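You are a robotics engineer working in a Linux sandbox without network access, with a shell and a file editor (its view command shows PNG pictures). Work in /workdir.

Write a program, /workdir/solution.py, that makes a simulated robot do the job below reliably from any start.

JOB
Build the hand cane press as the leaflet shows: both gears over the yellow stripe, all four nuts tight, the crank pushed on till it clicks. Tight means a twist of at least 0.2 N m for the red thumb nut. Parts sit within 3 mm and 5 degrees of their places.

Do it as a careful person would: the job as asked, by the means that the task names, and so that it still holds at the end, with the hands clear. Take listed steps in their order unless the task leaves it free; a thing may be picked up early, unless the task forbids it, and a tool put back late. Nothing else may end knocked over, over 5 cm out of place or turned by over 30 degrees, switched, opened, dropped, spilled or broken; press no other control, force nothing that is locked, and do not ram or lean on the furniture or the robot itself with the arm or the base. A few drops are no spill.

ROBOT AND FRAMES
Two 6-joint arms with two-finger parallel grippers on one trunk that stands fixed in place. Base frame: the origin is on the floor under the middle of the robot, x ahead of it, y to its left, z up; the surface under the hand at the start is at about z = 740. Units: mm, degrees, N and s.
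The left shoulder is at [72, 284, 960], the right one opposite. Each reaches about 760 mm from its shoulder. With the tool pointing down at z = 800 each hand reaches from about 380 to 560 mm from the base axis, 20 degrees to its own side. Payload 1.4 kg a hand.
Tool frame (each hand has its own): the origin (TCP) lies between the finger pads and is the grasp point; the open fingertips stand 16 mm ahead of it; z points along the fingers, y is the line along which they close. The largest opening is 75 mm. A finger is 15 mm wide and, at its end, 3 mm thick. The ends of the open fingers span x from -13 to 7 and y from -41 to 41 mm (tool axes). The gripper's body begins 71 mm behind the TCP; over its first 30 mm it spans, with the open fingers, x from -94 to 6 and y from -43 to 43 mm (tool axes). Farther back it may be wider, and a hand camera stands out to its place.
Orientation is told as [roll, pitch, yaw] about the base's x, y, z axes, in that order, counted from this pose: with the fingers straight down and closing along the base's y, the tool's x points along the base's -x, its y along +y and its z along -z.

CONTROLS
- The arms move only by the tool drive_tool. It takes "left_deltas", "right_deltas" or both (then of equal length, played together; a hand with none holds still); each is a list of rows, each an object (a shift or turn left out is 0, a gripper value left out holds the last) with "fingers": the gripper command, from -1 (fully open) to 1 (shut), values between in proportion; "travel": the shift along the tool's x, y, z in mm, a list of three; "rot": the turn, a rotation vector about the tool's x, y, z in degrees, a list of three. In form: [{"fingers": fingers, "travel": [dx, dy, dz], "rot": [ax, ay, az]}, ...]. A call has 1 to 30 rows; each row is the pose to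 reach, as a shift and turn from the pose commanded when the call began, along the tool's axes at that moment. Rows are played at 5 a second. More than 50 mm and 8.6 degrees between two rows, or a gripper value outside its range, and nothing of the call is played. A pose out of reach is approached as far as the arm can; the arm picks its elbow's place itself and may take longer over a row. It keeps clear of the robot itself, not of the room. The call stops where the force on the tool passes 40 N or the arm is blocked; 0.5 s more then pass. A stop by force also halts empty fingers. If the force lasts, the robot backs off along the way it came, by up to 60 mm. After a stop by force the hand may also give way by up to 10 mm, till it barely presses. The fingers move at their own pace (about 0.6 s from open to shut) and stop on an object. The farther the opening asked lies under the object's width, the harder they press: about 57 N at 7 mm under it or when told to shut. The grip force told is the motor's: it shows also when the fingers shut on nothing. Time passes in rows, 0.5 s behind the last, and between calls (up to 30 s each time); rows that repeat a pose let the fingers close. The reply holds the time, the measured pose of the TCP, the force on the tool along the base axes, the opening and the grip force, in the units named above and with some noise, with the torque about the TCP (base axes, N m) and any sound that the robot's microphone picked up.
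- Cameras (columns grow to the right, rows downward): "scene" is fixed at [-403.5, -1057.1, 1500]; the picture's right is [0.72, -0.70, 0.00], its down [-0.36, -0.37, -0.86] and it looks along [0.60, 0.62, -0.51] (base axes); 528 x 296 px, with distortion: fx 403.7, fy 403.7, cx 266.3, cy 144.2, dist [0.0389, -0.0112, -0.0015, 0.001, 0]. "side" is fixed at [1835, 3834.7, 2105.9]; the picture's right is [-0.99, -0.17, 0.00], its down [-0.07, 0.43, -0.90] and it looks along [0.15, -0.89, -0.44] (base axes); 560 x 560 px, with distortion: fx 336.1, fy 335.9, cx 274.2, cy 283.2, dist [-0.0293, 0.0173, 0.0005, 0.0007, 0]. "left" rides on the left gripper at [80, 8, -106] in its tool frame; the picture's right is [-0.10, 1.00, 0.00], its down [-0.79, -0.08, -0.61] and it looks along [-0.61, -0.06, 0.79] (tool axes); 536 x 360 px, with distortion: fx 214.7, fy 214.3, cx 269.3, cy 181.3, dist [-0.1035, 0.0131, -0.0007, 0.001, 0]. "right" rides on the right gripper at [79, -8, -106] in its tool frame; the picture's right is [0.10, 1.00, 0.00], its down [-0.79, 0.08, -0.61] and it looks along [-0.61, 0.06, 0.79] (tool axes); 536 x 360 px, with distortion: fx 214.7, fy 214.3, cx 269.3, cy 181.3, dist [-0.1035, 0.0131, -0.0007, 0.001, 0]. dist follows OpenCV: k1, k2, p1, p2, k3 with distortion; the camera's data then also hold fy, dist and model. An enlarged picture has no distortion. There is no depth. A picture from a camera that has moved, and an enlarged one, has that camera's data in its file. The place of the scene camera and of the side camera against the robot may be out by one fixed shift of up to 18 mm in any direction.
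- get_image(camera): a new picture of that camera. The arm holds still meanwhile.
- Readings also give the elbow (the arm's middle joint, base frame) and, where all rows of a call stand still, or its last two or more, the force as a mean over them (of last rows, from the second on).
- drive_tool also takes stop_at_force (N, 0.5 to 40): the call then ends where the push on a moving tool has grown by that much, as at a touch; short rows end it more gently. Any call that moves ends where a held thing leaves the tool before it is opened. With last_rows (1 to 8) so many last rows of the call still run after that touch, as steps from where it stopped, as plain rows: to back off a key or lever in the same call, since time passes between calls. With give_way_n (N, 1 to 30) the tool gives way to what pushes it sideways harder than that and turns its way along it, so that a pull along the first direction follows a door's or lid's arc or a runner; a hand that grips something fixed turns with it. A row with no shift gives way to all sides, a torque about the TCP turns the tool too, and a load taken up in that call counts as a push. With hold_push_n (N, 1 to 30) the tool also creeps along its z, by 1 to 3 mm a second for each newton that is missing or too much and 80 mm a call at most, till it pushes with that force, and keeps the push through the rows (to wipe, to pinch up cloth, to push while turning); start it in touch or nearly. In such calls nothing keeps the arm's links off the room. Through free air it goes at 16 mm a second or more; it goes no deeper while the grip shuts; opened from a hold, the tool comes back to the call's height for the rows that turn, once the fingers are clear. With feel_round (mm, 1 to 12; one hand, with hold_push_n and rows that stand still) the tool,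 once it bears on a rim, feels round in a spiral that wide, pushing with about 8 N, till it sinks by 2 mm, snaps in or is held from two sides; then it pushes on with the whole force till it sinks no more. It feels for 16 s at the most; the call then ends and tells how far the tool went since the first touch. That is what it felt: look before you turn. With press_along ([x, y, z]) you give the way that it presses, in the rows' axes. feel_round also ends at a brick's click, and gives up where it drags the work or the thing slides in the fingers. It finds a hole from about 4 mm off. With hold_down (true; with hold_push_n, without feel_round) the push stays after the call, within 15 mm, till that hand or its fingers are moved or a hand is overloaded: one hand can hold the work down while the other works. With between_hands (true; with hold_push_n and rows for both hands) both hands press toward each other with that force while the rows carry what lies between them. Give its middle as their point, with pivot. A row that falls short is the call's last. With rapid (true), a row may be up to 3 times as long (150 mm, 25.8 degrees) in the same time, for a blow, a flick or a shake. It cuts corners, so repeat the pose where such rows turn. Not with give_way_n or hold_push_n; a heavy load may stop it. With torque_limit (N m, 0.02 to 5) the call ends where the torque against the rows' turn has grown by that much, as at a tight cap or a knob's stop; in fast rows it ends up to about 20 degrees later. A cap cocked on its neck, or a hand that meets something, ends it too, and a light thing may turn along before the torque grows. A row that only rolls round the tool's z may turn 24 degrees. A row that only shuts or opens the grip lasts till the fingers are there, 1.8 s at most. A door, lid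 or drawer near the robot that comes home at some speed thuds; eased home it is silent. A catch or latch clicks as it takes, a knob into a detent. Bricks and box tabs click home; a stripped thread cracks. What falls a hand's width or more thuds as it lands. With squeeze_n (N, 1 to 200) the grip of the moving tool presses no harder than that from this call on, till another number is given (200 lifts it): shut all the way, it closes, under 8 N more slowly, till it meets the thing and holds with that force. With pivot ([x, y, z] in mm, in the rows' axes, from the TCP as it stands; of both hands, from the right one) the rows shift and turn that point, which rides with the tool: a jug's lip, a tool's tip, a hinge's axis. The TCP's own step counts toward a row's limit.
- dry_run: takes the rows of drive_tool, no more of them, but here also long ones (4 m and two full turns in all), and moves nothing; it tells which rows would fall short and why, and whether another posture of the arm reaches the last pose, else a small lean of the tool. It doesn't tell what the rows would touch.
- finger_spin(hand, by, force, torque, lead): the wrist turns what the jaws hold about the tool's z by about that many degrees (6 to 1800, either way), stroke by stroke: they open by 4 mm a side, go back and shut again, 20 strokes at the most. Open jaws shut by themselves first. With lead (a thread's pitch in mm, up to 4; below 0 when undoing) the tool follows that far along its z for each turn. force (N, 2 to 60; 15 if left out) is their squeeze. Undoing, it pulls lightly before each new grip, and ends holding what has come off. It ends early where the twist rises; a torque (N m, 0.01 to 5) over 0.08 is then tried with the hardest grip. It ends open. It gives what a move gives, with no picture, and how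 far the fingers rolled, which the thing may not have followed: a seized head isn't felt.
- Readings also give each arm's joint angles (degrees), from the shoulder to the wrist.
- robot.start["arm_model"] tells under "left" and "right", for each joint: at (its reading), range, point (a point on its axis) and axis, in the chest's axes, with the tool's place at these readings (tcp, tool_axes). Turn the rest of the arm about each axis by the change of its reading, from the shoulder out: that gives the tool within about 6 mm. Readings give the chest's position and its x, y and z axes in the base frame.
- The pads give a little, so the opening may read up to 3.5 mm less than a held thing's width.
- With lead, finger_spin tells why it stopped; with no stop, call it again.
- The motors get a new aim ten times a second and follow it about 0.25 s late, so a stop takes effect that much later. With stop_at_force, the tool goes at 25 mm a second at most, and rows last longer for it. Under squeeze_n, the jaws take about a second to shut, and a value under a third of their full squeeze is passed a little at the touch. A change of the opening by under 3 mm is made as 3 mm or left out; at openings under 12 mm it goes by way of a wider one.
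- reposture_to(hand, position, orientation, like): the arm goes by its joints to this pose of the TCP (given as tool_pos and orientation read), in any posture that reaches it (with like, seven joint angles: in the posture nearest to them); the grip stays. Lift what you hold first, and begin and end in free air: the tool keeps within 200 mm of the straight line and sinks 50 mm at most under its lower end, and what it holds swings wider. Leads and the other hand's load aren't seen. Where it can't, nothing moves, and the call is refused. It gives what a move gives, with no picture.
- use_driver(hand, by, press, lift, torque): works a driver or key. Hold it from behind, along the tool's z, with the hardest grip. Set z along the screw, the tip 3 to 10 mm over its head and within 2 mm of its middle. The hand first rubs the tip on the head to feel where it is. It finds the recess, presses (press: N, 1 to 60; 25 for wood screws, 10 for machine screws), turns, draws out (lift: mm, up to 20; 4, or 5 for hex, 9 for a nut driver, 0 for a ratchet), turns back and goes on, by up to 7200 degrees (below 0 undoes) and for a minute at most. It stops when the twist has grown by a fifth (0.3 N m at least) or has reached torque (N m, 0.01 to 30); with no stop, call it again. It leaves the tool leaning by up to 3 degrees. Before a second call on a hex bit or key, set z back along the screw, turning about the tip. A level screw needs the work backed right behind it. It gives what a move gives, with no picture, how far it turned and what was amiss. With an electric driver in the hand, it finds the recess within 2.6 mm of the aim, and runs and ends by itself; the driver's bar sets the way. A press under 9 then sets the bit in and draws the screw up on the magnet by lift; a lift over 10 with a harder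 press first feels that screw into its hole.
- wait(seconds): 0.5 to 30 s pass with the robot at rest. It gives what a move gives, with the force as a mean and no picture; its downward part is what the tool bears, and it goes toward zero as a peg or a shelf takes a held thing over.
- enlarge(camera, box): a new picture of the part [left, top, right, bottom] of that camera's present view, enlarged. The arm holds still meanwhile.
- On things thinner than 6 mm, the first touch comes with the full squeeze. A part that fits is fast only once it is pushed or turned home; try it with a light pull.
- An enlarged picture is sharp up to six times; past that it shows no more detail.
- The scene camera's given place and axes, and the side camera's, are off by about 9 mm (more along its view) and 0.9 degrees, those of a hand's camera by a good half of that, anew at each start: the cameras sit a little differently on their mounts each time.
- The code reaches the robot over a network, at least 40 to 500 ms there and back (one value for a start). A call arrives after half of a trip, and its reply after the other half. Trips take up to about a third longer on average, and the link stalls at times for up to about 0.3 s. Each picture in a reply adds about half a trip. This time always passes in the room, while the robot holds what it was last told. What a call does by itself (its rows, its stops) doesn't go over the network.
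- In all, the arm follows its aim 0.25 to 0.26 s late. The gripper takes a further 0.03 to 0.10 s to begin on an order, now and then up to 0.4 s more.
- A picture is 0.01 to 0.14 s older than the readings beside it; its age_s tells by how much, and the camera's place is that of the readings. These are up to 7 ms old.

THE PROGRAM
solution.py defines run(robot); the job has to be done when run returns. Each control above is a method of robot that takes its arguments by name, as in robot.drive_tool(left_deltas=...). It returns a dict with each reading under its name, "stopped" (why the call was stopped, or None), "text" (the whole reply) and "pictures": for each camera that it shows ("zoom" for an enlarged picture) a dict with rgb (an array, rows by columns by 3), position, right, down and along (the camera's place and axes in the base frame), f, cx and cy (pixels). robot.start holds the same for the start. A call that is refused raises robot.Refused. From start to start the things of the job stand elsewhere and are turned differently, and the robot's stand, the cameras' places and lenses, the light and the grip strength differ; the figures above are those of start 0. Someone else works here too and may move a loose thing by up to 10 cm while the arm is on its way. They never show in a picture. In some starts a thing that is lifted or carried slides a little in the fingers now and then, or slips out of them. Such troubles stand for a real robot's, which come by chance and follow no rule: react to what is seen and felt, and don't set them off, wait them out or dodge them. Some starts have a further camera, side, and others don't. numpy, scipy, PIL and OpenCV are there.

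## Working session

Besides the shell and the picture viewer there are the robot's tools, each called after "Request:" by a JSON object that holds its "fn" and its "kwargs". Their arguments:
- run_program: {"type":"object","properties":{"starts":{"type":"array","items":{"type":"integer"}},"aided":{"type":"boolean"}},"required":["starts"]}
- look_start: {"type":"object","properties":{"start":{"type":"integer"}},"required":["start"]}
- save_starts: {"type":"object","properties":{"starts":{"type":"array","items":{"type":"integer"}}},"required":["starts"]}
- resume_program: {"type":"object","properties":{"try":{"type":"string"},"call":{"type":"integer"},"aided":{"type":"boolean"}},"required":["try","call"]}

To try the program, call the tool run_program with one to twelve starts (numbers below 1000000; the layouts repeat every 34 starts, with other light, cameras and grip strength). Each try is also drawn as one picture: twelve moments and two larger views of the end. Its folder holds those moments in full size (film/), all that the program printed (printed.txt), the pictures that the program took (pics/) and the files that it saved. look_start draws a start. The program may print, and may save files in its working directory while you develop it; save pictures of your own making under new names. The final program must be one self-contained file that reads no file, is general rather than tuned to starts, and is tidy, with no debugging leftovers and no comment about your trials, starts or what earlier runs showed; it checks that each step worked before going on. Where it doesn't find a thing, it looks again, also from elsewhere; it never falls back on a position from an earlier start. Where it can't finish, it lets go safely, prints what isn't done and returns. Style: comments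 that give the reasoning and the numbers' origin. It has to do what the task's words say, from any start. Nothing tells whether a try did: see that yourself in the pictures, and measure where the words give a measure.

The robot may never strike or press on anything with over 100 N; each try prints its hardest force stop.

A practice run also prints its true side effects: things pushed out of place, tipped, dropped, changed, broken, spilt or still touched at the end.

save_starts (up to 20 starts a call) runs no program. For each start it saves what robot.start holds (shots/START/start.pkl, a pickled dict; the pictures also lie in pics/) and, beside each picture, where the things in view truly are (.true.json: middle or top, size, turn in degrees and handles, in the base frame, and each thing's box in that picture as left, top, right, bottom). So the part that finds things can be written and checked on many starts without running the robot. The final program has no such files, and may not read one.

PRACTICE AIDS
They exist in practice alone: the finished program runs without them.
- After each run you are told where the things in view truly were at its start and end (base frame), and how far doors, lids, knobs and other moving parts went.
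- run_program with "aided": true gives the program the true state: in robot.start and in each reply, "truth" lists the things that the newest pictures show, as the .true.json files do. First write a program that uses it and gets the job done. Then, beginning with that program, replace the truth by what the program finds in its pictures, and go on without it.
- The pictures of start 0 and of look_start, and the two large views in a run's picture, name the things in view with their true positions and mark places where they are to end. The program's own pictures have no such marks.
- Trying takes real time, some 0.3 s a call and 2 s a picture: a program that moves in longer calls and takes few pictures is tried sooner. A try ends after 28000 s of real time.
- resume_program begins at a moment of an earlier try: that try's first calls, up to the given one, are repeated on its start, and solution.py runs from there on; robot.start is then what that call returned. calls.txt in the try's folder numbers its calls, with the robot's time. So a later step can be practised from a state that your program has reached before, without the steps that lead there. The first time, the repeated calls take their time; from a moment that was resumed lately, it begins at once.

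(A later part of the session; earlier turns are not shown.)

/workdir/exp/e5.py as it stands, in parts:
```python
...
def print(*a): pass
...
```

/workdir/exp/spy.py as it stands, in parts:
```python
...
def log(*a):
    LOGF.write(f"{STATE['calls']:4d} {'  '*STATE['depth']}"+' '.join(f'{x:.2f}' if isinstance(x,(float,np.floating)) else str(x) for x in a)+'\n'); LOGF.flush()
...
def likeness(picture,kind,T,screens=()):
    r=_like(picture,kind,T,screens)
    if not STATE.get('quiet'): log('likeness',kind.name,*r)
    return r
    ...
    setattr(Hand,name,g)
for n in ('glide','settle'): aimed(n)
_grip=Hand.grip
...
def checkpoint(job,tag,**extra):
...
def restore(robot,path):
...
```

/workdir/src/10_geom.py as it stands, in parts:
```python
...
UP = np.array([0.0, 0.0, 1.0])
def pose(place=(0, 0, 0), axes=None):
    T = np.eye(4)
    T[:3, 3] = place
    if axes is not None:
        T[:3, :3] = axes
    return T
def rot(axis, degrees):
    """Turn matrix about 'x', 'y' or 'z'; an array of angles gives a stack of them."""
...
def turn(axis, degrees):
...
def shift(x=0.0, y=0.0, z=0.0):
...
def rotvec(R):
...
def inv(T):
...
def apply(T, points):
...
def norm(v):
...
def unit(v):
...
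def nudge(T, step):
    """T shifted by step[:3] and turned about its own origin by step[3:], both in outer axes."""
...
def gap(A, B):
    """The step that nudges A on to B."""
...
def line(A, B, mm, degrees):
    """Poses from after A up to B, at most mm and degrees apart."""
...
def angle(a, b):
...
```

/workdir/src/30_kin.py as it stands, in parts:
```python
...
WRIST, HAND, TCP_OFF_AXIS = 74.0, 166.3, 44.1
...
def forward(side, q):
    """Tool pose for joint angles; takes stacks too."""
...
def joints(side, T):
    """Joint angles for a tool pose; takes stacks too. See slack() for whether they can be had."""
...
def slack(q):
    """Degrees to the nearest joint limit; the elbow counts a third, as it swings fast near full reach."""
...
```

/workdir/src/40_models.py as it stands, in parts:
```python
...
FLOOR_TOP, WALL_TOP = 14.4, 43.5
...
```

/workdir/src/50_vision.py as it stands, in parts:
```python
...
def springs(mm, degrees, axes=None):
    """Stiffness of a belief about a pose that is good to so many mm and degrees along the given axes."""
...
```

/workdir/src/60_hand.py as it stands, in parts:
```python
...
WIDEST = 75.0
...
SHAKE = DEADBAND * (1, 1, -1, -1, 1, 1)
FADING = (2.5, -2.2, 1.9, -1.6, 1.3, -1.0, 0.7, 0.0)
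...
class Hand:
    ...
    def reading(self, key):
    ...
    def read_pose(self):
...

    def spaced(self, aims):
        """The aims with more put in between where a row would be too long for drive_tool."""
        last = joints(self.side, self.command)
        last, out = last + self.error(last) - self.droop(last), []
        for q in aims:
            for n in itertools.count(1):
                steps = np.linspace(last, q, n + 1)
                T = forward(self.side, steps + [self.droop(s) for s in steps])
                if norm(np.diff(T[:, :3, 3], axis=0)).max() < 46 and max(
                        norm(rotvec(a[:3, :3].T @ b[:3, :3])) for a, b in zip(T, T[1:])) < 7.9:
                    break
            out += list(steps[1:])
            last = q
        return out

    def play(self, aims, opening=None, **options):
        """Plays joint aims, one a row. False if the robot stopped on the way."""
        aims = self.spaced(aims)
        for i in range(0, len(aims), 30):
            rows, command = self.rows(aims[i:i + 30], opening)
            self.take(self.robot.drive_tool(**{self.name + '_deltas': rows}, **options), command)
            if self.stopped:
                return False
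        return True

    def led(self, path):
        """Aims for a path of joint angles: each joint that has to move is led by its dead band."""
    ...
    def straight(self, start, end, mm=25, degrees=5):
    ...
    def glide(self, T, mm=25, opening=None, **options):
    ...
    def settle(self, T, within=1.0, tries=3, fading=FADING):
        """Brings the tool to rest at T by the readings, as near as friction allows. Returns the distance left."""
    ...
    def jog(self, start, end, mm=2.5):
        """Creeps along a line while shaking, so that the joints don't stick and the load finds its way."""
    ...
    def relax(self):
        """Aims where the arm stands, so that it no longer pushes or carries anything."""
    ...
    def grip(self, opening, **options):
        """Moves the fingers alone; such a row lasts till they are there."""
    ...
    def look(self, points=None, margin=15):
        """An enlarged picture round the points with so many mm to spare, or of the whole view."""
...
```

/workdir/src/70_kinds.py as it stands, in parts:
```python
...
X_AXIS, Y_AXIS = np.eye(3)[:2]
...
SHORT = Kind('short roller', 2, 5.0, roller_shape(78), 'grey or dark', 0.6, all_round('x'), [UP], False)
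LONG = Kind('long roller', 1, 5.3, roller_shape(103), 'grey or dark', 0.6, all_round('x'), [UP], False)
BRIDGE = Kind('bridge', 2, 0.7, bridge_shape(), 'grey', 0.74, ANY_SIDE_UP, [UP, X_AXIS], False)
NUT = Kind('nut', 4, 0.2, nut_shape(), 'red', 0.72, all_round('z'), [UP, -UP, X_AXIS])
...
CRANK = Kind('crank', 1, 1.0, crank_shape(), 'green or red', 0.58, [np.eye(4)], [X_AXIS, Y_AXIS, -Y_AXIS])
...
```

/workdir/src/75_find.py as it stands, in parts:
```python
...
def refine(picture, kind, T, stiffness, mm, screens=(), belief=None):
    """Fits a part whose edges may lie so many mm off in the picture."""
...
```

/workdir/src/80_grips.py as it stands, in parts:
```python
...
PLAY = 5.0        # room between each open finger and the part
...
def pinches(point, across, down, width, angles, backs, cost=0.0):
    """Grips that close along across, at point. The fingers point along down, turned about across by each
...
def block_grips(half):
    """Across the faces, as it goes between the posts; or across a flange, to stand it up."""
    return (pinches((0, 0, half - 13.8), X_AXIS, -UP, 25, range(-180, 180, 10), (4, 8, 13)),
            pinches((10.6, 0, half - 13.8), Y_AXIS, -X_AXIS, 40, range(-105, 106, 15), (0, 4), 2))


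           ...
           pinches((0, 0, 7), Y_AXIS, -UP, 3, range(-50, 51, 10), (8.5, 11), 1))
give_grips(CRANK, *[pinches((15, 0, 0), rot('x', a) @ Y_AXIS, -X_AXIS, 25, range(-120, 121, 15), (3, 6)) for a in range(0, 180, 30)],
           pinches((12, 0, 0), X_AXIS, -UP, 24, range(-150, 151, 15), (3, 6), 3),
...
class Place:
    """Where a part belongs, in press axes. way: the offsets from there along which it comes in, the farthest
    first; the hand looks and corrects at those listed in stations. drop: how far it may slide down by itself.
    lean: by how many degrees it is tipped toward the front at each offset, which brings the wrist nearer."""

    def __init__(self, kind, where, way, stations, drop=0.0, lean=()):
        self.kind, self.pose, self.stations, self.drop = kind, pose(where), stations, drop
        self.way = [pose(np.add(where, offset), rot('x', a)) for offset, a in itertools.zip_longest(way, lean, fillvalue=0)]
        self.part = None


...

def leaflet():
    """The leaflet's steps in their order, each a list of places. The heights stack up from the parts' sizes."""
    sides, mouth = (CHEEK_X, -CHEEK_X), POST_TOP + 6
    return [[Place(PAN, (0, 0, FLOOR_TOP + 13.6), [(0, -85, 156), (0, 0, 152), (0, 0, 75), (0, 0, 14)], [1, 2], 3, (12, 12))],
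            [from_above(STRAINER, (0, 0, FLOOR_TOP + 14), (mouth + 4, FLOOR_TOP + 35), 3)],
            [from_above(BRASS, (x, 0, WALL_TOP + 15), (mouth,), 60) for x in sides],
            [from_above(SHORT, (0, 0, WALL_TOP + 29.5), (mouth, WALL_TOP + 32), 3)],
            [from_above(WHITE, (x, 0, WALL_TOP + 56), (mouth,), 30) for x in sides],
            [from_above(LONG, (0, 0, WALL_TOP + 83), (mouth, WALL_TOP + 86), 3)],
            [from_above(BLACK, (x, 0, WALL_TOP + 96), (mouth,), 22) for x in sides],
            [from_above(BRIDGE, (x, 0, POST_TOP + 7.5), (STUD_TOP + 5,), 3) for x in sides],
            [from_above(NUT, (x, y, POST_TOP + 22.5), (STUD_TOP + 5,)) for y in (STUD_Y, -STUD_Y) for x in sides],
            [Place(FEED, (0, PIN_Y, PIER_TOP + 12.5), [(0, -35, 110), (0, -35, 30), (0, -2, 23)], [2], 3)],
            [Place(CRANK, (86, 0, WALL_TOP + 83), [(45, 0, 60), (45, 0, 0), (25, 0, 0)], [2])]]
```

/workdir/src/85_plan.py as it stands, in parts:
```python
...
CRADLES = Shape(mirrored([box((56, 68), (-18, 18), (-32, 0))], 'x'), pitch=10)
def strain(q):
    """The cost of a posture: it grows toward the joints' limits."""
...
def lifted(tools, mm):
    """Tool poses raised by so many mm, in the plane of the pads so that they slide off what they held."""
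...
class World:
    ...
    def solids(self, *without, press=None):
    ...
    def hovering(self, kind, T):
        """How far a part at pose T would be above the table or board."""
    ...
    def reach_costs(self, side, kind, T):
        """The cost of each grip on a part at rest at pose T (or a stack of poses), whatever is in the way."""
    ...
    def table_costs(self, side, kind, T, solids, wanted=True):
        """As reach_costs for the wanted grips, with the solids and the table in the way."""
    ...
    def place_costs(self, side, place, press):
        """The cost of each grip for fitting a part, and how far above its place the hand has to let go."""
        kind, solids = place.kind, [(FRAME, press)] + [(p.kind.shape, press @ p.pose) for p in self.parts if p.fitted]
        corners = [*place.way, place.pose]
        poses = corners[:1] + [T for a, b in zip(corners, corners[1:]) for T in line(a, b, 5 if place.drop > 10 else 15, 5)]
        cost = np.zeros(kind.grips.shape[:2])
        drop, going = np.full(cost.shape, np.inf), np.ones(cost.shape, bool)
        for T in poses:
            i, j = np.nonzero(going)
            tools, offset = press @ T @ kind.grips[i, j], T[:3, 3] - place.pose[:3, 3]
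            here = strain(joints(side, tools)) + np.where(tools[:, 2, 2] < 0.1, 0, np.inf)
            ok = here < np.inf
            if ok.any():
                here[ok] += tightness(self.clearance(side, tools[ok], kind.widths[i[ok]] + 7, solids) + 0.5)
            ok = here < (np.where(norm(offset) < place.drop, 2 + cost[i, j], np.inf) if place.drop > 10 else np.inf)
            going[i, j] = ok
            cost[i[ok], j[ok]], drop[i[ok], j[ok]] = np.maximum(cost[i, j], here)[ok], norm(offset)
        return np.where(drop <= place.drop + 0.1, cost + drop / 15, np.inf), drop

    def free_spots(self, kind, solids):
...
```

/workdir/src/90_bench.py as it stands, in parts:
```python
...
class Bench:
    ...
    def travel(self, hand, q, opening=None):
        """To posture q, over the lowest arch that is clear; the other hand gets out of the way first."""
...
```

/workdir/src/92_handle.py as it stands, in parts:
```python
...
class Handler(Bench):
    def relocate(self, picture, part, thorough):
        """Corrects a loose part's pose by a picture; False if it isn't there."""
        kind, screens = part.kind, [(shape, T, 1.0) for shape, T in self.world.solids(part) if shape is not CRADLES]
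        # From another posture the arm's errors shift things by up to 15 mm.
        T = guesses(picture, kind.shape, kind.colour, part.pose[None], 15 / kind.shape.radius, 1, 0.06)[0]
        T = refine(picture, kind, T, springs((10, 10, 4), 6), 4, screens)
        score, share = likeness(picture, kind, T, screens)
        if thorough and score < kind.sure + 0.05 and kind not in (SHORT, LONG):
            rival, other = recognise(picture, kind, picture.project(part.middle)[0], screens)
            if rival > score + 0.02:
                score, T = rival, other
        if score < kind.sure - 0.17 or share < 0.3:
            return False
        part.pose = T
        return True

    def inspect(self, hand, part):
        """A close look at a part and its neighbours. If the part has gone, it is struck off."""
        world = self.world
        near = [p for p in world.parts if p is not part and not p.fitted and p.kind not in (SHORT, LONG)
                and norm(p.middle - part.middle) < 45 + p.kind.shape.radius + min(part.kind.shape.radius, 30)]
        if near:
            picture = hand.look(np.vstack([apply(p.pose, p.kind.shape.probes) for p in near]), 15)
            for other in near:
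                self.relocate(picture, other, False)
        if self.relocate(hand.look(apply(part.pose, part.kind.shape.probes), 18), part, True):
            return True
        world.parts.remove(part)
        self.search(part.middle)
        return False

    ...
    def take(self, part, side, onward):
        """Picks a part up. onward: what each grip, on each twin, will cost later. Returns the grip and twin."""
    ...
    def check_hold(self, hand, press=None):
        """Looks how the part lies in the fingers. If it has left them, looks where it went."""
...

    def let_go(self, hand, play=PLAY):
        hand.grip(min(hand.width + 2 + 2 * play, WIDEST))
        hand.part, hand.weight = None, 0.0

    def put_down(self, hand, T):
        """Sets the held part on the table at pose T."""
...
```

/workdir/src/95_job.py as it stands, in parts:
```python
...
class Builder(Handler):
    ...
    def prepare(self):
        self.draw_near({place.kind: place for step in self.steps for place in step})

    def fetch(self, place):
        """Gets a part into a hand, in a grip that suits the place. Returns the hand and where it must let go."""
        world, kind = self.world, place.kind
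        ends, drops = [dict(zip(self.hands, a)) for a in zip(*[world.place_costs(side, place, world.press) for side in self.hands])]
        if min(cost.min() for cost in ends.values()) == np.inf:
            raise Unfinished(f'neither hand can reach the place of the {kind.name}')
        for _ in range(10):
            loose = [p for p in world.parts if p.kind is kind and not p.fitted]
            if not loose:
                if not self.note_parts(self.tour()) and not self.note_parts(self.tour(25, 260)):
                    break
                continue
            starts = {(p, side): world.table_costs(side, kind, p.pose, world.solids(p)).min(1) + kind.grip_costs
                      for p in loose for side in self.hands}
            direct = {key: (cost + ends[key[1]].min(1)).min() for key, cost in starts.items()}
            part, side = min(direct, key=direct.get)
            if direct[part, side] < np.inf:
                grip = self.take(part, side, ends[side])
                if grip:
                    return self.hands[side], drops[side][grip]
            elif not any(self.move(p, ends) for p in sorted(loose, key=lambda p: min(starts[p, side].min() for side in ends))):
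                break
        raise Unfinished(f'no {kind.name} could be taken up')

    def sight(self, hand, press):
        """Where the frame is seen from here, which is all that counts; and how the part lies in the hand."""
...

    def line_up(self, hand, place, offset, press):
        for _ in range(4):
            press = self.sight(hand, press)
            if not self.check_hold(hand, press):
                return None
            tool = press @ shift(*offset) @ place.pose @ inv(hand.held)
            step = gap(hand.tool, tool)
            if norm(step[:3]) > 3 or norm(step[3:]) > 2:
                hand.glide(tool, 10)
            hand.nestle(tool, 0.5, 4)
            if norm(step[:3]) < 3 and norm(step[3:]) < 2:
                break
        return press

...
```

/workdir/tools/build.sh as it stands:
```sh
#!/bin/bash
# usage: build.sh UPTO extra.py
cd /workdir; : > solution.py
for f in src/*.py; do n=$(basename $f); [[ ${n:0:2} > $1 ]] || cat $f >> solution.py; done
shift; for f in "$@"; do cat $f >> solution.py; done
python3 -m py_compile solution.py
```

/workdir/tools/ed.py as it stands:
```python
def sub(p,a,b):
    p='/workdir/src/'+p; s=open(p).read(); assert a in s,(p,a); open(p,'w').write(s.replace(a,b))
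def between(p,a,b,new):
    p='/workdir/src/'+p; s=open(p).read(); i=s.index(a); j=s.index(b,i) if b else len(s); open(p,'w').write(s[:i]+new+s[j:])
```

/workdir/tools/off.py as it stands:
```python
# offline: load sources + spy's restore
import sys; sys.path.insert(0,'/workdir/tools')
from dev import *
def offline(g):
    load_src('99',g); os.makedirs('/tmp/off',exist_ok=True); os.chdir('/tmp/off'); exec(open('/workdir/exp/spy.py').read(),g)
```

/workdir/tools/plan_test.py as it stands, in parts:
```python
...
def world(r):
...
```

```bash
cd /workdir; python3 - <<'E'
import sys; sys.path.insert(0,'tools')
from ed import *
sub('80_grips.py',"(pinches((0, 0, half - 13.8), X_AXIS, -UP, 25, range(-180, 180, 10), (4, 8, 13)),","(pinches((0, 0, half - 10), X_AXIS, -UP, 25, range(-180, 180, 10), (2, 6, 10, 14)),")
sub('80_grips.py','''    lean: by how many degrees it is tipped toward the front at each offset, which brings the wrist nearer."""

    def __init__(self, kind, where, way, stations, drop=0.0, lean=()):
        self.kind, self.pose, self.stations, self.drop = kind, pose(where), stations, drop
        self.way = [pose(np.add(where, offset), rot('x', a)) for offset, a in itertools.zip_longest(way, lean, fillvalue=0)]
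''','''    lean: by how many degrees it is tipped about x at each offset, and spin: by how many for good."""

    def __init__(self, kind, where, way, stations, drop=0.0, lean=(), spin=0):
        self.kind, self.pose, self.stations, self.drop = kind, pose(where, rot('x', spin)), stations, drop
        self.way = [pose(np.add(where, offset), rot('x', spin + a)) for offset, a in itertools.zip_longest(way, lean, fillvalue=0)]
''')
sub('80_grips.py','''            [Place(CRANK, (86, 0, WALL_TOP + 83), [(45, 0, 60), (45, 0, 0), (25, 0, 0)], [2])]]''','''            [crank_place(0)]]''')
sub('80_grips.py','''def leaflet():''','''def crank_place(spin):
    """The roller turns, so the crank can go on with its arm spin degrees off hanging down."""
    return Place(CRANK, (86, 0, WALL_TOP + 83), [(45, 0, 40), (45, 0, 0), (23, 0, 0)], [2], spin=spin)


def leaflet():''')
sub('85_plan.py','''        drop, going = np.full(cost.shape, np.inf), np.ones(cost.shape, bool)
''','''        drop, going = np.full(cost.shape, np.inf), np.ones(cost.shape, bool)
        if kind is NUT:      # it is turned by rolling the hand, which must be able to roll some way either side
            going = kind.grips[..., 2, 2] < -0.999
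            cost[going] = np.max([np.minimum(strain(joints(side, press @ place.way[-1] @ kind.grips[going] @ turn('z', a))), 8)
                                  for a in (-60, -30, 30, 60)], axis=0)
        if kind is CRANK:    # it is pushed on by its hub; the farther the wrist is off the shaft's line, the more it bends
            going = norm(kind.grips[..., 1:3, 3]) < 10
            cost = (norm((kind.grips @ (-TCP_OFF_AXIS, 0, -HAND, 1))[..., 1:3]) / 60) ** 2 + 20 * (np.abs(kind.grips[..., 0, 1]) > 0.5)
''')
between('92_handle.py',"        T = refine(picture, kind, T, springs((10, 10, 4), 6), 4, screens)","        score, share","""        if kind not in (SHORT, LONG):
            ray = T[:3, 3] - picture.eye
            T[:3, 3] -= ray * self.world.hovering(kind, T) / ray[2]
        T = refine(picture, kind, T, springs((10, 10, 3), 6 if kind.leans else (0.6, 0.6, 6)), 4, screens)
""")
sub('92_handle.py',"if score < kind.sure - 0.17 or share < 0.3:","if score < kind.sure - (0.17 if thorough else 0.05) or share < 0.3:")
sub('92_handle.py',"hand.look(apply(part.pose, part.kind.shape.probes), 18)","hand.look(apply(part.pose, part.kind.shape.probes), 24)")
sub('92_handle.py','''    def let_go(self, hand, play=PLAY):
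        hand.grip(min(hand.width + 2 + 2 * play, WIDEST))
        hand.part, hand.weight = None, 0.0
''','''    def let_go(self, hand, play=PLAY):
        hand.relax()
        hand.grip(min(hand.width + 2 + 2 * play, WIDEST))
        hand.part = None
''')
between('95_job.py',"    def line_up",None,'''    def line_up(self, hand, T, press):
        """Brings the held part to pose T (press axes) by sight. Returns the frame as seen, None if the part is lost."""
        for _ in range(4):
            press = self.sight(hand, press)
            if not self.check_hold(hand, press):
                return None
            tool = press @ T @ inv(hand.held)
            step = gap(hand.tool, tool)
            near = norm(step[:3]) < 4 and norm(step[3:]) < 2.5
            if not near:
                hand.glide(tool, 10)
            hand.settle(tool, 1.3, 2)
            if near:
                break
        return press

    def advance(self, hand, start, end):
        """Takes the held part from one pose toward another, in stages so short that a snag does no harm.

        Returns how far short of the end it stays.
        """
        way = unit(end[:3, 3] - start[:3, 3])
        for T in line(start, end, 16, 6):
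            moving = hand.jog(start @ inv(hand.held), T @ inv(hand.held))
            if not moving or gap(hand.tool @ hand.held, T)[:3] @ way > 6:
                break
            start = T
        return gap(hand.tool @ hand.held, end)[:3] @ way

    def feel(self, hand, way, force=5):
        """Lets the robot feel round for the way in."""
        reply = self.robot.drive_tool(**{hand.name + '_deltas': [{}] * 2}, hold_push_n=force, feel_round=5,
                                      press_along=(way @ hand.tool[:3, :3]).tolist())
        hand.take(reply, None)
        hand.command = hand.read_pose()

    def insert(self, hand, place, drop):
        press, kind = self.world.press, place.kind
        goal = shift(z=drop) @ place.pose if kind is not NUT else shift(z=11) @ place.pose
        corners = [*place.way, goal if kind is not CRANK else shift(x=11) @ place.pose]
        self.travel(hand, joints(hand.side, press @ corners[0] @ inv(hand.held)))
        for k, (here, there) in enumerate(zip(corners, corners[1:])):
            if k < min(place.stations):
                hand.glide(press @ there @ inv(hand.held), 8)
                continue
            for _ in range(4):
                if k in place.stations:
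                    press = self.line_up(hand, here, press)
                    if press is None:
                        return False
                way = unit(gap(press @ here, press @ there)[:3])
                if self.advance(hand, press @ here, press @ there) < 4.5:
                    break
                self.feel(hand, way)
                if gap(hand.tool @ hand.held, press @ there)[:3] @ way < 4.5:
                    break
                hand.glide(press @ here @ inv(hand.held), 8)
        press = self.sight(hand, press)
        self.check_hold(hand, press)
        part = hand.part
        if kind is NUT:
            self.screw(hand, place, press)
        elif kind is CRANK:
            self.push_on(hand, place, press)
        elif not drop:
            self.bed(hand, press @ place.pose)
        self.let_go(hand, 3)
        part.fitted, part.pose, place.part = True, place.pose, part
        if kind is CRANK:
            hand.glide(hand.tool @ shift(z=-50), 8)
        else:
            hand.glide(lifted(hand.tool, 20), 6)
            hand.play(hand.led(np.vstack([hand.straight(press @ a @ inv(hand.held), press @ b @ inv(hand.held), 12)
                                          for a, b in zip(corners[::-1], corners[-2::-1])
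                                          if (press @ b @ inv(hand.held))[2, 3] > hand.tool[2, 3]][-len(corners):])
                               [-1:]) if False else hand.led(self.way_out(hand, place, press)))
        press = self.sight(hand, press)
        self.verify(hand, place, press)
        return True

    def way_out(self, hand, place, press):
        tools = [hand.tool] + [T for T in press @ np.array(place.way[::-1]) @ inv(hand.held) if T[2, 3] > hand.tool[2, 3]]
        return np.vstack([hand.straight(a, b, 10) for a, b in zip(tools, tools[1:] + tools[-1:])])

    def verify(self, hand, place, press):
        T = press @ place.pose
        picture = hand.look(apply(T, place.kind.shape.probes), 15)
        screens = [(shape, S, 1.0) for shape, S in self.world.solids(place.part, press=press) if shape is not CRADLES]
        found = refine(picture, place.kind, T, springs(3, 3), 4, screens)
        return likeness(picture, place.kind, found, screens)

    def bed(self, hand, T):
        """Presses the held part down lightly and rocks it sideways, so that it finds the bottom of its seat."""
        tool = T @ inv(hand.held)
        hand.weight, hand.push = 0.0, -3 * UP
        rocks = [nudge(tool, np.r_[mm * T[:3, 1], 0, 0, 0]) for mm in (0, 4, 4, -4, -4, 2, -2, 0)]
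        hand.play([q + k * SHAKE for q, k in zip(joints(hand.side, np.array(rocks)), FADING)])
        return gap(T, hand.tool @ hand.held)

    def screw(self, hand, place, press):
        self.feel(hand, -UP)
        self.sight(hand, press); self.check_hold(hand, press)
        for by in (360, 1800, 1800, 1800):
            reply = self.robot.finger_spin(hand=hand.name, by=by, lead=1.25, force=20, torque=0.3)
            hand.take(reply, None)
            hand.command = hand.read_pose()
            log('spun', hand.tool[:3, 3], hand.q, gap(press @ place.pose, hand.tool @ hand.held), reply['time'])
            self.sight(hand, press)
            picture = hand.look(apply(press @ place.pose, NUT.shape.probes), 22)
            if reply['stopped']:
                break

    def push_on(self, hand, place, press):
        for force in (6, 12, 18, 24, 30):
            hand.push = -force * press[:3, 0]
            q = joints(hand.side, press @ shift(x=4) @ place.pose @ inv(hand.held))
            hand.play([q + k * SHAKE for k in (1.5, -1.5, 1.5, -1.5, 0)])
            log('pushed', force, gap(press @ place.pose, hand.tool @ hand.held), hand.reading('contact_force'))
            if 'click' in hand.reply['text']:
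                break
        hand.push = np.zeros(3)
        hand.play([hand.q] * 2)
        self.sight(hand, press)

    def fit_part(self, place):
        hand, drop = self.fetch(place)
        return self.insert(hand, place, drop)


''')
between('95_job.py',"            hand.play(hand.led(np.vstack(","        press = self.sight(hand, press)\n        self.verify","            hand.play(hand.led(self.way_out(hand, place, press)))\n")
E
cat > exp/r4.py <<'E'
@guarded
def run(robot):
    if robot.start['time']<400:
        job=restore(robot,'/workdir/runs/015_start2/ck/near.pkl'); todo=[(7,0),(8,0),(9,0),(7,1),(8,1)]
    else:
        job=restore(robot,'/workdir/runs/016_start2/ck/s30.pkl'); todo=[(4,0),(4,1),(5,0),(6,0),(6,1),(10,0)]; job.steps[10]=[crank_place(90)]
    for p in job.world.parts:
        if p.kind is BRIDGE: p.pose=pose((666,p.pose[1,3],755),rot('z',90))
    for h in job.hands.values(): h.push=np.zeros(3)
    for n,m in todo:
        try: job.fit_part(job.steps[n][m])
        except Unfinished as e: log('UNFINISHED',e)
        checkpoint(job,f's{n}{m}')
E
sed -i "s/for n in ('glide','settle'): aimed(n)/for n in ('glide','settle'): aimed(n)\n_jog=Hand.jog\ndef jog_(s,a,T,*x):\n    r=_jog(s,a,T,*x); log(s.name,'jog',T[:3,3],'miss',gap(T,s.tool),'F',s.reading('contact_force')); return r\nHand.jog=jog_/" exp/spy.py
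tools/build.sh 99 exp/spy.py exp/r4.py
cat > /tmp/a.py <<'E'
import sys; sys.path.insert(0,'/workdir/tools')
from off import *
offline(globals())
job=restore(None,'/workdir/runs/016_start2/ck/s30.pkl'); w=job.world
for place in [crank_place(s) for s in (0,60,90,120,150)]+job.steps[8]:
    p=[p for p in w.parts if p.kind is place.kind][0]; out=[]
    for s in (1,-1):
        E=w.place_costs(s,place,w.press)[0]; c=w.table_costs(s,p.kind,p.pose,w.solids(p)).min(1)+E.min(1)+p.kind.grip_costs; i=c.argmin(); T=w.press@place.pose@p.kind.grips[i,E[i].argmin()]
        out.append(f'{E.min():.1f} {c.min():.1f} z{T[:3,2]} q{joints(s,T).round()}')
    print(out)
E
python3 /tmp/a.py
```

```text
['8.0 inf z[ 0.  -0.5 -0.9] q[-35.  42.  74.  45.  24.  50.]', '1.7 inf z[ 0.  -0.5 -0.9] q[ 41.  74.  14. 112.  23. 134.]']
['6.4 inf z[ 0.8 -0.5 -0.4] q[-49.  29. 130. -42. -15.  67.]', '0.1 34.6 z[ 0.3  0.  -1. ] q[37. 46. 63. 58.  9. 35.]']
['6.4 inf z[ 0.9 -0.5 -0. ] q[-52.  54. 131. -95. -23.  90.]', '0.1 inf z[ 0.9 -0.5 -0. ] q[ 57.  56. 119. -86.  86.  90.]']
['6.7 inf z[ 0.8 -0.5  0.4] q[ -49.   81.  110. -128.  -15.  113.]', '2.2 inf z[ 0.8 -0.5  0.4] q[  54.   96.   71. -161.   64.   23.]']
['8.0 inf z[ 0.4 -0.5  0.8] q[ -42.  102.   75. -136.    4.  127.]', '2.0 inf z[ 0.4 -0.5  0.8] q[  48.  126.   14. -145.   41.   33.]']
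['inf inf z[ 0. -0.  1.] q[ -30.  122.   14. -136.    0.  -59.]', 'inf inf z[ 0. -0.  1.] q[  42.  118.   14. -132.    0. -131.]']
['8.0 inf z[ 0. -0.  1.] q[ -14.  109.   48. -157.    0.  -75.]', 'inf inf z[ 0. -0.  1.] q[  51.  115.   14. -129.    0. -139.]']
['8.0 inf z[ 0. -0.  1.] q[ -34.  109.   48. -157.    0.  -55.]', 'inf inf z[ 0. -0.  1.] q[  46.  121.   14. -134.    0. -135.]']
['1.2 inf z[ 0. -0.  1.] q[ -17.  101.   73. -174.    0.  -72.]', 'inf inf z[ 0. -0.  1.] q[  55.  116.   14. -130.    0. -144.]']
```

```bash
cd /workdir; python3 - <<'E'
import sys; sys.path.insert(0,'tools')
from ed import *
between('85_plan.py',"        if kind is NUT:      #","        if kind is CRANK:","")
sub('85_plan.py','''        return np.where(drop <= place.drop + 0.1, cost + drop / 15, np.inf), drop
''','''        cost = np.where(drop <= place.drop + 0.1, cost + drop / 15, np.inf)
        if kind is NUT:      # the farther the hand can turn clockwise, twin by twin, the fewer strokes it takes
            stroke = 15 * np.cumprod([np.roll(cost < np.inf, k, axis=1) for k in range(1, 16)], axis=0).sum(0)
            cost = np.where(stroke >= 60, cost / 3 + 900 / np.maximum(stroke, 1) + 12 * (1 + kind.grips[..., 2, 2]), np.inf)
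        return cost, drop
''')
sub('60_hand.py','''    def spaced(self, aims):''','''    def spaced(self, aims, rapid=False):''')
sub('60_hand.py','''.max() < 46 and max(
                        norm(rotvec(a[:3, :3].T @ b[:3, :3])) for a, b in zip(T, T[1:])) < 7.9:''','''.max() < 46 * longer and max(
                        norm(rotvec(a[:3, :3].T @ b[:3, :3])) for a, b in zip(T, T[1:])) < 7.9 * longer:''')
sub('60_hand.py','''        last = joints(self.side, self.command)
''','''        last, longer = joints(self.side, self.command), 3 if rapid else 1
''')
sub('60_hand.py','''        aims = self.spaced(aims)
        for i in range(0, len(aims), 30):
            rows, command''','''        aims = self.spaced(aims, options.get('rapid'))
        for i in range(0, len(aims), 30):
            rows, command''')
between('95_job.py',"    def screw(","    def push_on",'''    def screw(self, hand, place, press):
        self.feel(hand, -UP)
        press = self.sight(hand, press); self.check_hold(hand, press)
        log('on stud', gap(press @ place.pose, hand.tool @ hand.held))
        nut, grip, side = press @ place.pose, inv(hand.held), hand.side
        nut[:2, 3] = (hand.tool @ hand.held)[:2, 3]
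        height = (hand.tool @ hand.held)[2, 3] - nut[2, 3]

        def aims(a, b, pace, z):
            return list(joints(side, nut @ np.array([shift(z=z) @ turn('z', -v) for v in np.linspace(a, b, int(abs(b - a) / pace) + 2)]) @ grip))
        angles = np.arange(-240, 241, 5)
        free = slack(joints(side, nut @ np.array([shift(z=height) @ turn('z', -v) for v in angles]) @ grip)) > 4
        first, last = angles[48 - np.cumprod(free[47::-1]).sum()], angles[48 + np.cumprod(free[49:]).sum()]
        log('stroke', first, last, height)
        hand.weight, start = 0.0, 0
        for n in range(30):
            hand.push = -2 * UP * (n < 3)
            path = aims(start, last, 8 if n < 2 else 20, height)
            done = not hand.play(path[:1] * 4 + path, 0, squeeze_n=15, torque_limit=0.25, rapid=True)
            height = max(height - 1.25 * (last - start) / 360, 0)
            log('fwd', n, height, gap(forward(side, path[-1]), hand.tool), hand.opening, hand.reading('contact_force'), hand.reading('ft_torque').round(2).tolist(), hand.reply['time'])
            hand.push = np.zeros(3)
            path = aims(last if not done else -rotvec(nut[:3, :3].T @ (hand.tool @ hand.held)[:3, :3])[2], first, 22, height)
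            hand.play(path[:1] * 3 + path, 42, rapid=True)
            start = first
            log('back', gap(forward(side, path[-1]), hand.tool), hand.opening)
            if n % 4 == 0 or done:
                seen = self.sight_bare(hand, press)
                T = seen @ shift(z=height) @ place.pose
                found = refine(hand.look(apply(T, NUT.shape.probes), 15), NUT, T, springs((1, 1, 5), 3), 4)
                log('nut at', gap(seen @ place.pose, found), 'in hand', gap(hand.tool @ hand.held, found)[:3])
            if done and height < 3:
                break
        for limit in (0.3, 0.4):
            path = aims(first, first + 60, 2, 0)
            hand.play(path[:1] * 5, 0, squeeze_n=40)
            hand.play(path, 0, torque_limit=limit)
            log('tight', limit, gap(forward(side, path[0]), hand.tool), hand.reading('ft_torque').round(2).tolist())
            hand.play([hand.q] * 3 + path[:1] * 2, 42, squeeze_n=200)

    def sight_bare(self, hand, press):
        part, hand.part = hand.part, None
        seen = self.sight(hand, press)
        hand.part = part
        return seen

''')
E
tools/build.sh 99 exp/spy.py exp/r4.py
cat > /tmp/a.py <<'E'
import sys; sys.path.insert(0,'/workdir/tools')
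from off import *
offline(globals())
job=restore(None,'/workdir/runs/016_start2/ck/s30.pkl'); w=job.world
for place in [crank_place(s) for s in (30,60,90,120,150)]+job.steps[8]:
    p=[p for p in w.parts if p.kind is place.kind][0]; out=[]
    for s in (1,-1):
        E=w.place_costs(s,place,w.press)[0]; c=w.table_costs(s,p.kind,p.pose,w.solids(p)).min(1)+E.min(1)+p.kind.grip_costs; i=c.argmin() if c.min()<np.inf else E.min(1).argmin(); T=w.press@place.pose@p.kind.grips[i,E[i].argmin()]
        out.append(f'{E.min():.1f} {c.min():.1f} z{T[:3,2]} q{joints(s,T).round()}')
    print(out)
p=[p for p in w.parts if p.kind is CRANK][0]
c=w.table_costs(-1,CRANK,p.pose,w.solids(p))[:,0]; r=w.reach_costs(-1,CRANK,p.pose)[:,0]
print(p.pose.round(2))
for i in np.flatnonzero(r<np.inf):
    g=CRANK.grips[i,0]
    if norm(g[1:3,3])<10 and abs(g[0,1])<.5: print(g[:3,3],'y',g[:3,1],'z',g[:3,2],r[i].round(1),c[i].round(1))
E
python3 /tmp/a.py | head -60
```

```text
['6.7 inf z[ 0.8  0.3 -0.5] q[-58.  50.  81.  26. -58.  35.]', '0.1 inf z[ 0.2  1.  -0.1] q[ 16.  53. 118. -65. -61. 105.]']
['6.4 inf z[ 0.8  0.3 -0.5] q[-58.  50.  81.  25. -58.  35.]', '0.1 34.6 z[ 0.3  0.  -1. ] q[37. 46. 63. 58.  9. 35.]']
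['6.4 inf z[ 1.   0.3 -0. ] q[-60.  63.  98. -71. -76.  90.]', '0.1 inf z[ 0.2  1.  -0.1] q[ 16.  53. 118. -65. -61. 105.]']
['6.7 inf z[ 1.   0.3 -0. ] q[-61.  63.  98. -71. -77.  90.]', '2.2 inf z[-0.  1.  0.] q[ 15.  56. 108. -74. -76.  60.]']
['8.0 inf z[ 0.9  0.  -0.5] q[-57.  39. 104.  -6. -47.  51.]', '2.0 inf z[-0.  1.  0.] q[ 16.  48. 120. -78. -75.  -0.]']
['9.7 13.3 z[ 0.6  0.3 -0.8] q[-43.  43.  61.  63. -38. -69.]', '11.6 13.2 z[-0.   0.6 -0.8] q[ 31.  43.  62.  53. -34. -54.]']
['6.7 12.9 z[ 0.5  0.6 -0.6] q[-34.  28.  89.  52. -49. -75.]', 'inf inf z[ 0. -0.  1.] q[  51.  115.   14. -129.    0. -139.]']
['7.6 12.9 z[ 0.7  0.4 -0.6] q[-52.  33.  81.  58. -50. -79.]', '8.4 9.8 z[-0.1  0.5 -0.9] q[ 37.  40.  63.  65. -28. -66.]']
['4.2 12.3 z[ 0.5  0.6 -0.6] q[-40.  19. 101.  55. -50. -83.]', '13.8 15.7 z[-0.2  0.7 -0.6] q[ 43.  52.  51.  50. -43. -52.]']
[[  -0.1   -0.    -1.   632.9]
 [  -1.    -0.     0.1 -221.3]
 [  -0.     1.    -0.   760.8]
 [   0.     0.     0.     1. ]]
[15.   2.6  1.5] y [ 0.   0.5 -0.9] z [-0.  -0.9 -0.5] 0.1 inf
[15.   5.2  3. ] y [ 0.   0.5 -0.9] z [-0.  -0.9 -0.5] 0.1 inf
[14.2  2.5  1.4] y [ 0.   0.5 -0.9] z [ 0.3 -0.8 -0.5] 0.1 inf
[13.4  5.   2.9] y [ 0.   0.5 -0.9] z [ 0.3 -0.8 -0.5] 0.1 inf
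[13.5  2.3  1.3] y [ 0.   0.5 -0.9] z [ 0.5 -0.8 -0.4] 2.0 inf
[20.2  1.5  2.6] y [ 0.  -0.9  0.5] z [-0.9 -0.2 -0.4] 2.3 inf
[20.2  1.5  2.6] y [ 0.   0.9 -0.5] z [-0.9 -0.2 -0.4] 2.3 inf
[19.2  2.1  3.7] y [ 0.  -0.9  0.5] z [-0.7 -0.4 -0.6] 1.8 inf
[19.2  2.1  3.7] y [ 0.   0.9 -0.5] z [-0.7 -0.4 -0.6] 1.7 inf
[18.   2.6  4.5] y [ 0.  -0.9  0.5] z [-0.5 -0.4 -0.8] 1.6 inf
[18.   2.6  4.5] y [ 0.   0.9 -0.5] z [-0.5 -0.4 -0.8] 1.3 inf
[16.6  2.9  5. ] y [ 0.  -0.9  0.5] z [-0.3 -0.5 -0.8] 1.3 inf
[16.6  2.9  5. ] y [ 0.   0.9 -0.5] z [-0.3 -0.5 -0.8] 1.2 inf
[15.   1.5  2.6] y [ 0.  -0.9  0.5] z [-0.  -0.5 -0.9] 1.0 inf
[15.   1.5  2.6] y [ 0.   0.9 -0.5] z [-0.  -0.5 -0.9] 1.2 inf
[15.   3.   5.2] y [ 0.  -0.9  0.5] z [-0.  -0.5 -0.9] 1.0 inf
[15.   3.   5.2] y [ 0.   0.9 -0.5] z [-0.  -0.5 -0.9] 1.3 inf
[14.2  1.4  2.5] y [ 0.  -0.9  0.5] z [ 0.3 -0.5 -0.8] 1.1 inf
[14.2  1.4  2.5] y [ 0.   0.9 -0.5] z [ 0.3 -0.5 -0.8] 1.2 inf
[13.4  2.9  5. ] y [ 0.  -0.9  0.5] z [ 0.3 -0.5 -0.8] 1.1 inf
[13.4  2.9  5. ] y [ 0.   0.9 -0.5] z [ 0.3 -0.5 -0.8] 1.2 inf
[13.5  1.3  2.3] y [ 0.   0.9 -0.5] z [ 0.5 -0.4 -0.8] 1.7 inf
[12.   2.6  4.5] y [ 0.  -0.9  0.5] z [ 0.5 -0.4 -0.8] 1.3 inf
[12.   2.6  4.5] y [ 0.   0.9 -0.5] z [ 0.5 -0.4 -0.8] 1.7 inf
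```

```bash
cd /workdir; python3 - <<'E'
import sys; sys.path.insert(0,'tools')
from ed import *
sub('80_grips.py',"pinches((15, 0, 0), rot('x', a) @ Y_AXIS, -X_AXIS, 25, range(-120, 121, 15), (3, 6)) for a in range(0, 180, 30)]","pinches((x, 0, 0), rot('x', a) @ Y_AXIS, -X_AXIS, 25, range(-120, 121, 15), [back], x / 3 - 5)\n                    for a in range(0, 180, 30) for x, back in ((15, 4), (18, 6), (19, 9))]")
E
tools/build.sh 99 exp/spy.py exp/r4.py;  python3 /tmp/a.py | head -5
```

```text
['6.7 inf z[ 0.8  0.3 -0.5] q[-58.  51.  80.  27. -58.  34.]', '0.1 inf z[ 0.2  1.  -0.1] q[ 15.  53. 119. -65. -62. 105.]']
['6.5 inf z[ 0.8  0.3 -0.5] q[-58.  50.  81.  25. -58.  35.]', '0.1 34.6 z[ 0.3  0.  -1. ] q[37. 46. 63. 58.  9. 35.]']
['6.5 inf z[ 1.   0.3 -0. ] q[-60.  63.  98. -71. -76.  90.]', '0.1 inf z[ 0.2  1.  -0.1] q[ 15.  53. 119. -65. -62. 105.]']
['6.7 inf z[ 0.8  0.3 -0.5] q[-58.  51.  80.  27. -58.  34.]', '0.1 inf z[ 0.2  1.  -0.1] q[ 15.  53. 119. -65. -62. 105.]']
['6.7 inf z[ 1.   0.3 -0. ] q[-61.  63.  97. -71. -77.  90.]', '0.1 inf z[ 0.2  1.  -0.1] q[ 15.  52. 119. -65. -62. 105.]']
```

```bash
cd /workdir; cat > /tmp/c.py <<'E'
import sys; sys.path.insert(0,'/workdir/tools')
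from off import *
offline(globals())
job=restore(None,'/workdir/runs/016_start2/ck/s30.pkl'); w=job.world
p=[p for p in w.parts if p.kind is CRANK][0]
c=w.table_costs(-1,CRANK,p.pose,w.solids(p))[:,0]; r=w.reach_costs(-1,CRANK,p.pose)[:,0]
for i in range(len(r)):
    g=CRANK.grips[i,0]
    if norm(g[1:3,3])<10 and abs(g[2,1])>.95 and g[1,2]<0: print(g[:3,3],'y',g[:3,1],'z',g[:3,2],r[i].round(1),c[i].round(1))
E
python3 /tmp/c.py
```

```text
[15.  4. -0.] y [ 0. -0. -1.] z [-0. -1.  0.] inf inf
[21.   5.2 -0. ] y [ 0. -0. -1.] z [-0.5 -0.9  0. ] inf inf
[19.6  5.8 -0. ] y [ 0. -0. -1.] z [-0.3 -1.   0. ] inf inf
[18.  6. -0.] y [ 0. -0. -1.] z [-0. -1.  0.] inf inf
[16.4  5.8 -0. ] y [ 0. -0. -1.] z [ 0.3 -1.   0. ] inf inf
[27.7  2.3 -0. ] y [0. 0. 1.] z [-1.  -0.3  0. ] inf inf
[27.7  2.3 -0. ] y [ 0. -0. -1.] z [-1.  -0.3  0. ] inf inf
[26.8  4.5 -0. ] y [0. 0. 1.] z [-0.9 -0.5  0. ] inf inf
[26.8  4.5 -0. ] y [ 0. -0. -1.] z [-0.9 -0.5  0. ] inf inf
[25.4  6.4 -0. ] y [0. 0. 1.] z [-0.7 -0.7  0. ] inf inf
[25.4  6.4 -0. ] y [ 0. -0. -1.] z [-0.7 -0.7  0. ] inf inf
[23.5  7.8 -0. ] y [0. 0. 1.] z [-0.5 -0.9  0. ] inf inf
[23.5  7.8 -0. ] y [ 0. -0. -1.] z [-0.5 -0.9  0. ] inf inf
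[21.3  8.7 -0. ] y [ 0. -0. -1.] z [-0.3 -1.   0. ] inf inf
[19.  9. -0.] y [ 0. -0. -1.] z [-0. -1.  0.] inf inf
[16.7  8.7 -0. ] y [ 0. -0. -1.] z [ 0.3 -1.   0. ] inf inf
```

```bash
cd /workdir; python3 - <<'E'
import sys; sys.path.insert(0,'tools')
from ed import *
between('80_grips.py',"def crank_place(spin):","def leaflet():","")
sub('80_grips.py',"            [crank_place(0)]]","""            # The roller turns, so one of these will do for the crank; best with its arm hanging down.
            [Place(CRANK, (86, 0, WALL_TOP + 83), [(45, 0, 40), (45, 0, 0), (23, 0, 0)], [2], spin=a) for a in range(-90, 121, 30)]]""")
sub('85_plan.py',"+ 20 * (np.abs(kind.grips[..., 0, 1]) > 0.5)\n","+ angle(place.pose[:3, 2], UP) / 15\n")
sub('85_plan.py',"going = norm(kind.grips[..., 1:3, 3]) < 10","going = (norm(kind.grips[..., 1:3, 3]) < 10) & (np.abs(kind.grips[..., 0, 1]) < 0.5)")
between('95_job.py',"    def fetch(","        if min(cost.min()",'''    def fetch(self, places):
        """Gets a part into a hand, in a grip that suits one of the places.

        Returns the hand, that place and how far above it the hand must let go.
        """
        world, kind = self.world, places[0].kind
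        plans = {side: np.array([world.place_costs(side, place, world.press) for place in places]) for side in self.hands}
        ends = {side: plan[:, 0].min(0) for side, plan in plans.items()}
''')
sub('95_job.py',"                    return self.hands[side], drops[side][grip]","""                    costs, drops = plans[side][:, :, grip[0], grip[1]].T
                    return self.hands[side], places[costs.argmin()], drops[costs.argmin()]""")
between('95_job.py',"    def fit_part(",None,'''    def fit_part(self, places):
        return self.insert(*self.fetch([place for place in places if place.part is None]))


''')
sub('95_job.py',"{place.kind: place for step in self.steps for place in step}","{step[0].kind: step[0] for step in self.steps}")
E
cat > exp/r4.py <<'E'
@guarded
def run(robot):
    if robot.start['time']<400:
        job=restore(robot,'/workdir/runs/015_start2/ck/near.pkl'); todo=[7,7,8,9,8]
    else:
        job=restore(robot,'/workdir/runs/016_start2/ck/s30.pkl'); todo=[4,4,5,6,6,10]
    for p in job.world.parts:
        if p.kind is BRIDGE: p.pose=pose((666,p.pose[1,3],755),rot('z',90))
    for h in job.hands.values(): h.push=np.zeros(3)
    for m,n in enumerate(todo):
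        try: job.fit_part(job.steps[n])
        except Unfinished as e: log('UNFINISHED',e)
        checkpoint(job,f's{n}_{m}')
E
tools/build.sh 99 exp/spy.py exp/r4.py
```

```text
(no output)
```

Request:
{"fn": "resume_program", "kwargs": {"try": "015_start2", "call": 112}}

```text
start 2: the program ran to its end; ended at 222 s after 21 calls; force stops 0; side effects: cp nut1 is still touched; picture: runs/019_start2/film.png
truly, at the start (base frame, mm): short-shafted roller middle [599.0, 357.0, 780.0], turned -115.0 degrees; hand press frame middle [613.0, 90.0, 831.0], turned -90.0 degrees; long-shafted roller middle [690.0, 363.0, 780.0], turned -117.0 degrees; juice pan middle [428.0, 442.0, 761.0], turned 150.0 degrees; pulp strainer middle [536.0, 264.0, 758.0], turned -78.0 degrees; feed plate middle [447.0, 317.0, 760.0], turned -78.0 degrees; brass bearing block middle [509.0, -67.0, 762.0], turned -2.0 degrees; white spacer block middle [581.0, -80.0, 775.0], turned -90.0 degrees; black top block middle [412.0, -72.0, 761.0], turned 46.0 degrees; clamp bridge middle [664.0, -80.0, 755.0], turned -90.0 degrees; brass bearing block middle [506.0, -155.0, 762.0], turned -90.0 degrees; white spacer block middle [555.0, -246.0, 775.0], turned 122.0 degrees; black top block middle [431.0, -155.0, 761.0], turned -90.0 degrees; clamp bridge middle [664.0, -155.0, 755.0], turned -90.0 degrees; red thumb nut middle [431.0, -217.0, 756.0], turned -90.0 degrees; red thumb nut middle [438.0, -298.0, 751.0], turned 145.0 degrees
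truly, at the end (base frame, mm): short-shafted roller middle [599.0, 357.0, 780.0], turned -160.0 degrees; hand press frame middle [441.0, 89.0, 831.0], turned -89.0 degrees; long-shafted roller middle [690.0, 364.0, 780.0], turned -132.0 degrees; juice pan middle [428.0, 443.0, 761.0], turned 150.0 degrees; pulp strainer middle [536.0, 264.0, 758.0], turned -78.0 degrees; feed plate middle [447.0, 317.0, 760.0], turned -78.0 degrees; brass bearing block middle [509.0, -67.0, 762.0], turned -2.0 degrees; white spacer block middle [581.0, -80.0, 775.0], turned -90.0 degrees; black top block middle [412.0, -72.0, 761.0], turned 46.0 degrees; clamp bridge middle [664.0, -80.0, 755.0], turned -90.0 degrees; brass bearing block middle [506.0, -155.0, 762.0], turned -90.0 degrees; white spacer block middle [555.0, -246.0, 775.0], turned 122.0 degrees; black top block middle [431.0, -155.0, 761.0], turned -90.0 degrees; clamp bridge middle [664.0, -155.0, 755.0], turned -90.0 degrees; red thumb nut middle [431.0, -217.0, 756.0], turned -90.0 degrees; red thumb nut middle [414.0, 34.0, 931.0], turned -5.0 degrees
  File "solution.py", line 2175, in take_
    _take(s,reply,command); TRACE.append(dict(call=STATE['calls'],side=s.side,q=s.read_q,aim=joints(s.side,s.command),F=s.reading('contact_force'),M=s.reading('ft_torque'),part=s.part.kind.name if s.part else None,where=STATE.get('where'),tag=STATE.get('tag'),true=s.q,bias=s.bias.copy(),held=s.held))
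                                                                                             ~~~~~~^^^^^^^^^^^^^^^^^^
  File "solution.py", line 289, in joints
    R = T[..., :3, :3]
        ~^^^^^^^^^^^^^
TypeError: 'NoneType' object is not subscriptable
```

Request:
{"fn": "resume_program", "kwargs": {"try": "016_start2", "call": 459}}

```text
start 2: the program ran to its end; ended at 832 s after 231 calls; force stops 2, the hardest at 79 N; side effects: none; picture: runs/020_start2/film.png
truly, at the start (base frame, mm): short-shafted roller middle [599.0, 357.0, 780.0], turned -115.0 degrees; hand press frame middle [613.0, 90.0, 831.0], turned -90.0 degrees; long-shafted roller middle [690.0, 363.0, 780.0], turned -117.0 degrees; juice pan middle [428.0, 442.0, 761.0], turned 150.0 degrees; pulp strainer middle [536.0, 264.0, 758.0], turned -78.0 degrees; feed plate middle [447.0, 317.0, 760.0], turned -78.0 degrees; brass bearing block middle [509.0, -67.0, 762.0], turned -2.0 degrees; white spacer block middle [581.0, -80.0, 775.0], turned -90.0 degrees; black top block middle [412.0, -72.0, 761.0], turned 46.0 degrees; clamp bridge middle [664.0, -80.0, 755.0], turned -90.0 degrees; brass bearing block middle [506.0, -155.0, 762.0], turned -90.0 degrees; white spacer block middle [555.0, -246.0, 775.0], turned 122.0 degrees; black top block middle [431.0, -155.0, 761.0], turned -90.0 degrees; clamp bridge middle [664.0, -155.0, 755.0], turned -90.0 degrees; red thumb nut middle [431.0, -217.0, 756.0], turned -90.0 degrees; red thumb nut middle [438.0, -298.0, 751.0], turned 145.0 degrees
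truly, at the end (base frame, mm): short-shafted roller middle [599.0, 357.0, 780.0], turned -159.0 degrees; hand press frame middle [441.0, 89.0, 831.0], turned -89.0 degrees; long-shafted roller middle [690.0, 364.0, 780.0], turned -128.0 degrees; juice pan middle [462.0, 91.0, 773.0], turned 91.0 degrees; pulp strainer middle [536.0, 264.0, 758.0], turned -78.0 degrees; feed plate middle [447.0, 317.0, 760.0], turned -78.0 degrees; brass bearing block middle [481.0, -50.0, 761.0], turned 84.0 degrees; white spacer block middle [596.0, -91.0, 775.0], turned -89.0 degrees; black top block middle [412.0, -72.0, 761.0], turned 46.0 degrees; clamp bridge middle [664.0, -80.0, 755.0], turned -90.0 degrees; brass bearing block middle [506.0, -155.0, 762.0], turned -90.0 degrees; white spacer block middle [555.0, -246.0, 775.0], turned 122.0 degrees; black top block middle [431.0, -155.0, 761.0], turned -90.0 degrees; clamp bridge middle [664.0, -155.0, 755.0], turned -90.0 degrees; red thumb nut middle [431.0, -217.0, 756.0], turned -90.0 degrees; red thumb nut middle [438.0, -299.0, 751.0], turned 144.0 degrees
se[None], 15 / kind.shape.radius, 1, 0.06)[0]
        ~~~~~~~^^^^^^^^^^^^^^^^^^^^^^^^^^^^^^^^^^^^^^^^^^^^^^^^^^^^^^^^^^^^^^^^^^^^^^^^^^^^^^^^^^^^
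  File "solution.py", line 638, in guesses
    tint = picture.shrunk(picture.colour(colour), scale)
  File "solution.py", line 529, in shrunk
    return cv2.resize(image, None, fx=scale, fy=scale, interpolation=cv2.INTER_AREA)
           ~~~~~~~~~~^^^^^^^^^^^^^^^^^^^^^^^^^^^^^^^^^^^^^^^^^^^^^^^^^^^^^^^^^^^^^^^
cv2.error: OpenCV(4.12.0) /io/opencv/modules/imgproc/src/resize.cpp:4214: error: (-215:Assertion failed) !dsize.empty() in function 'resize'
```

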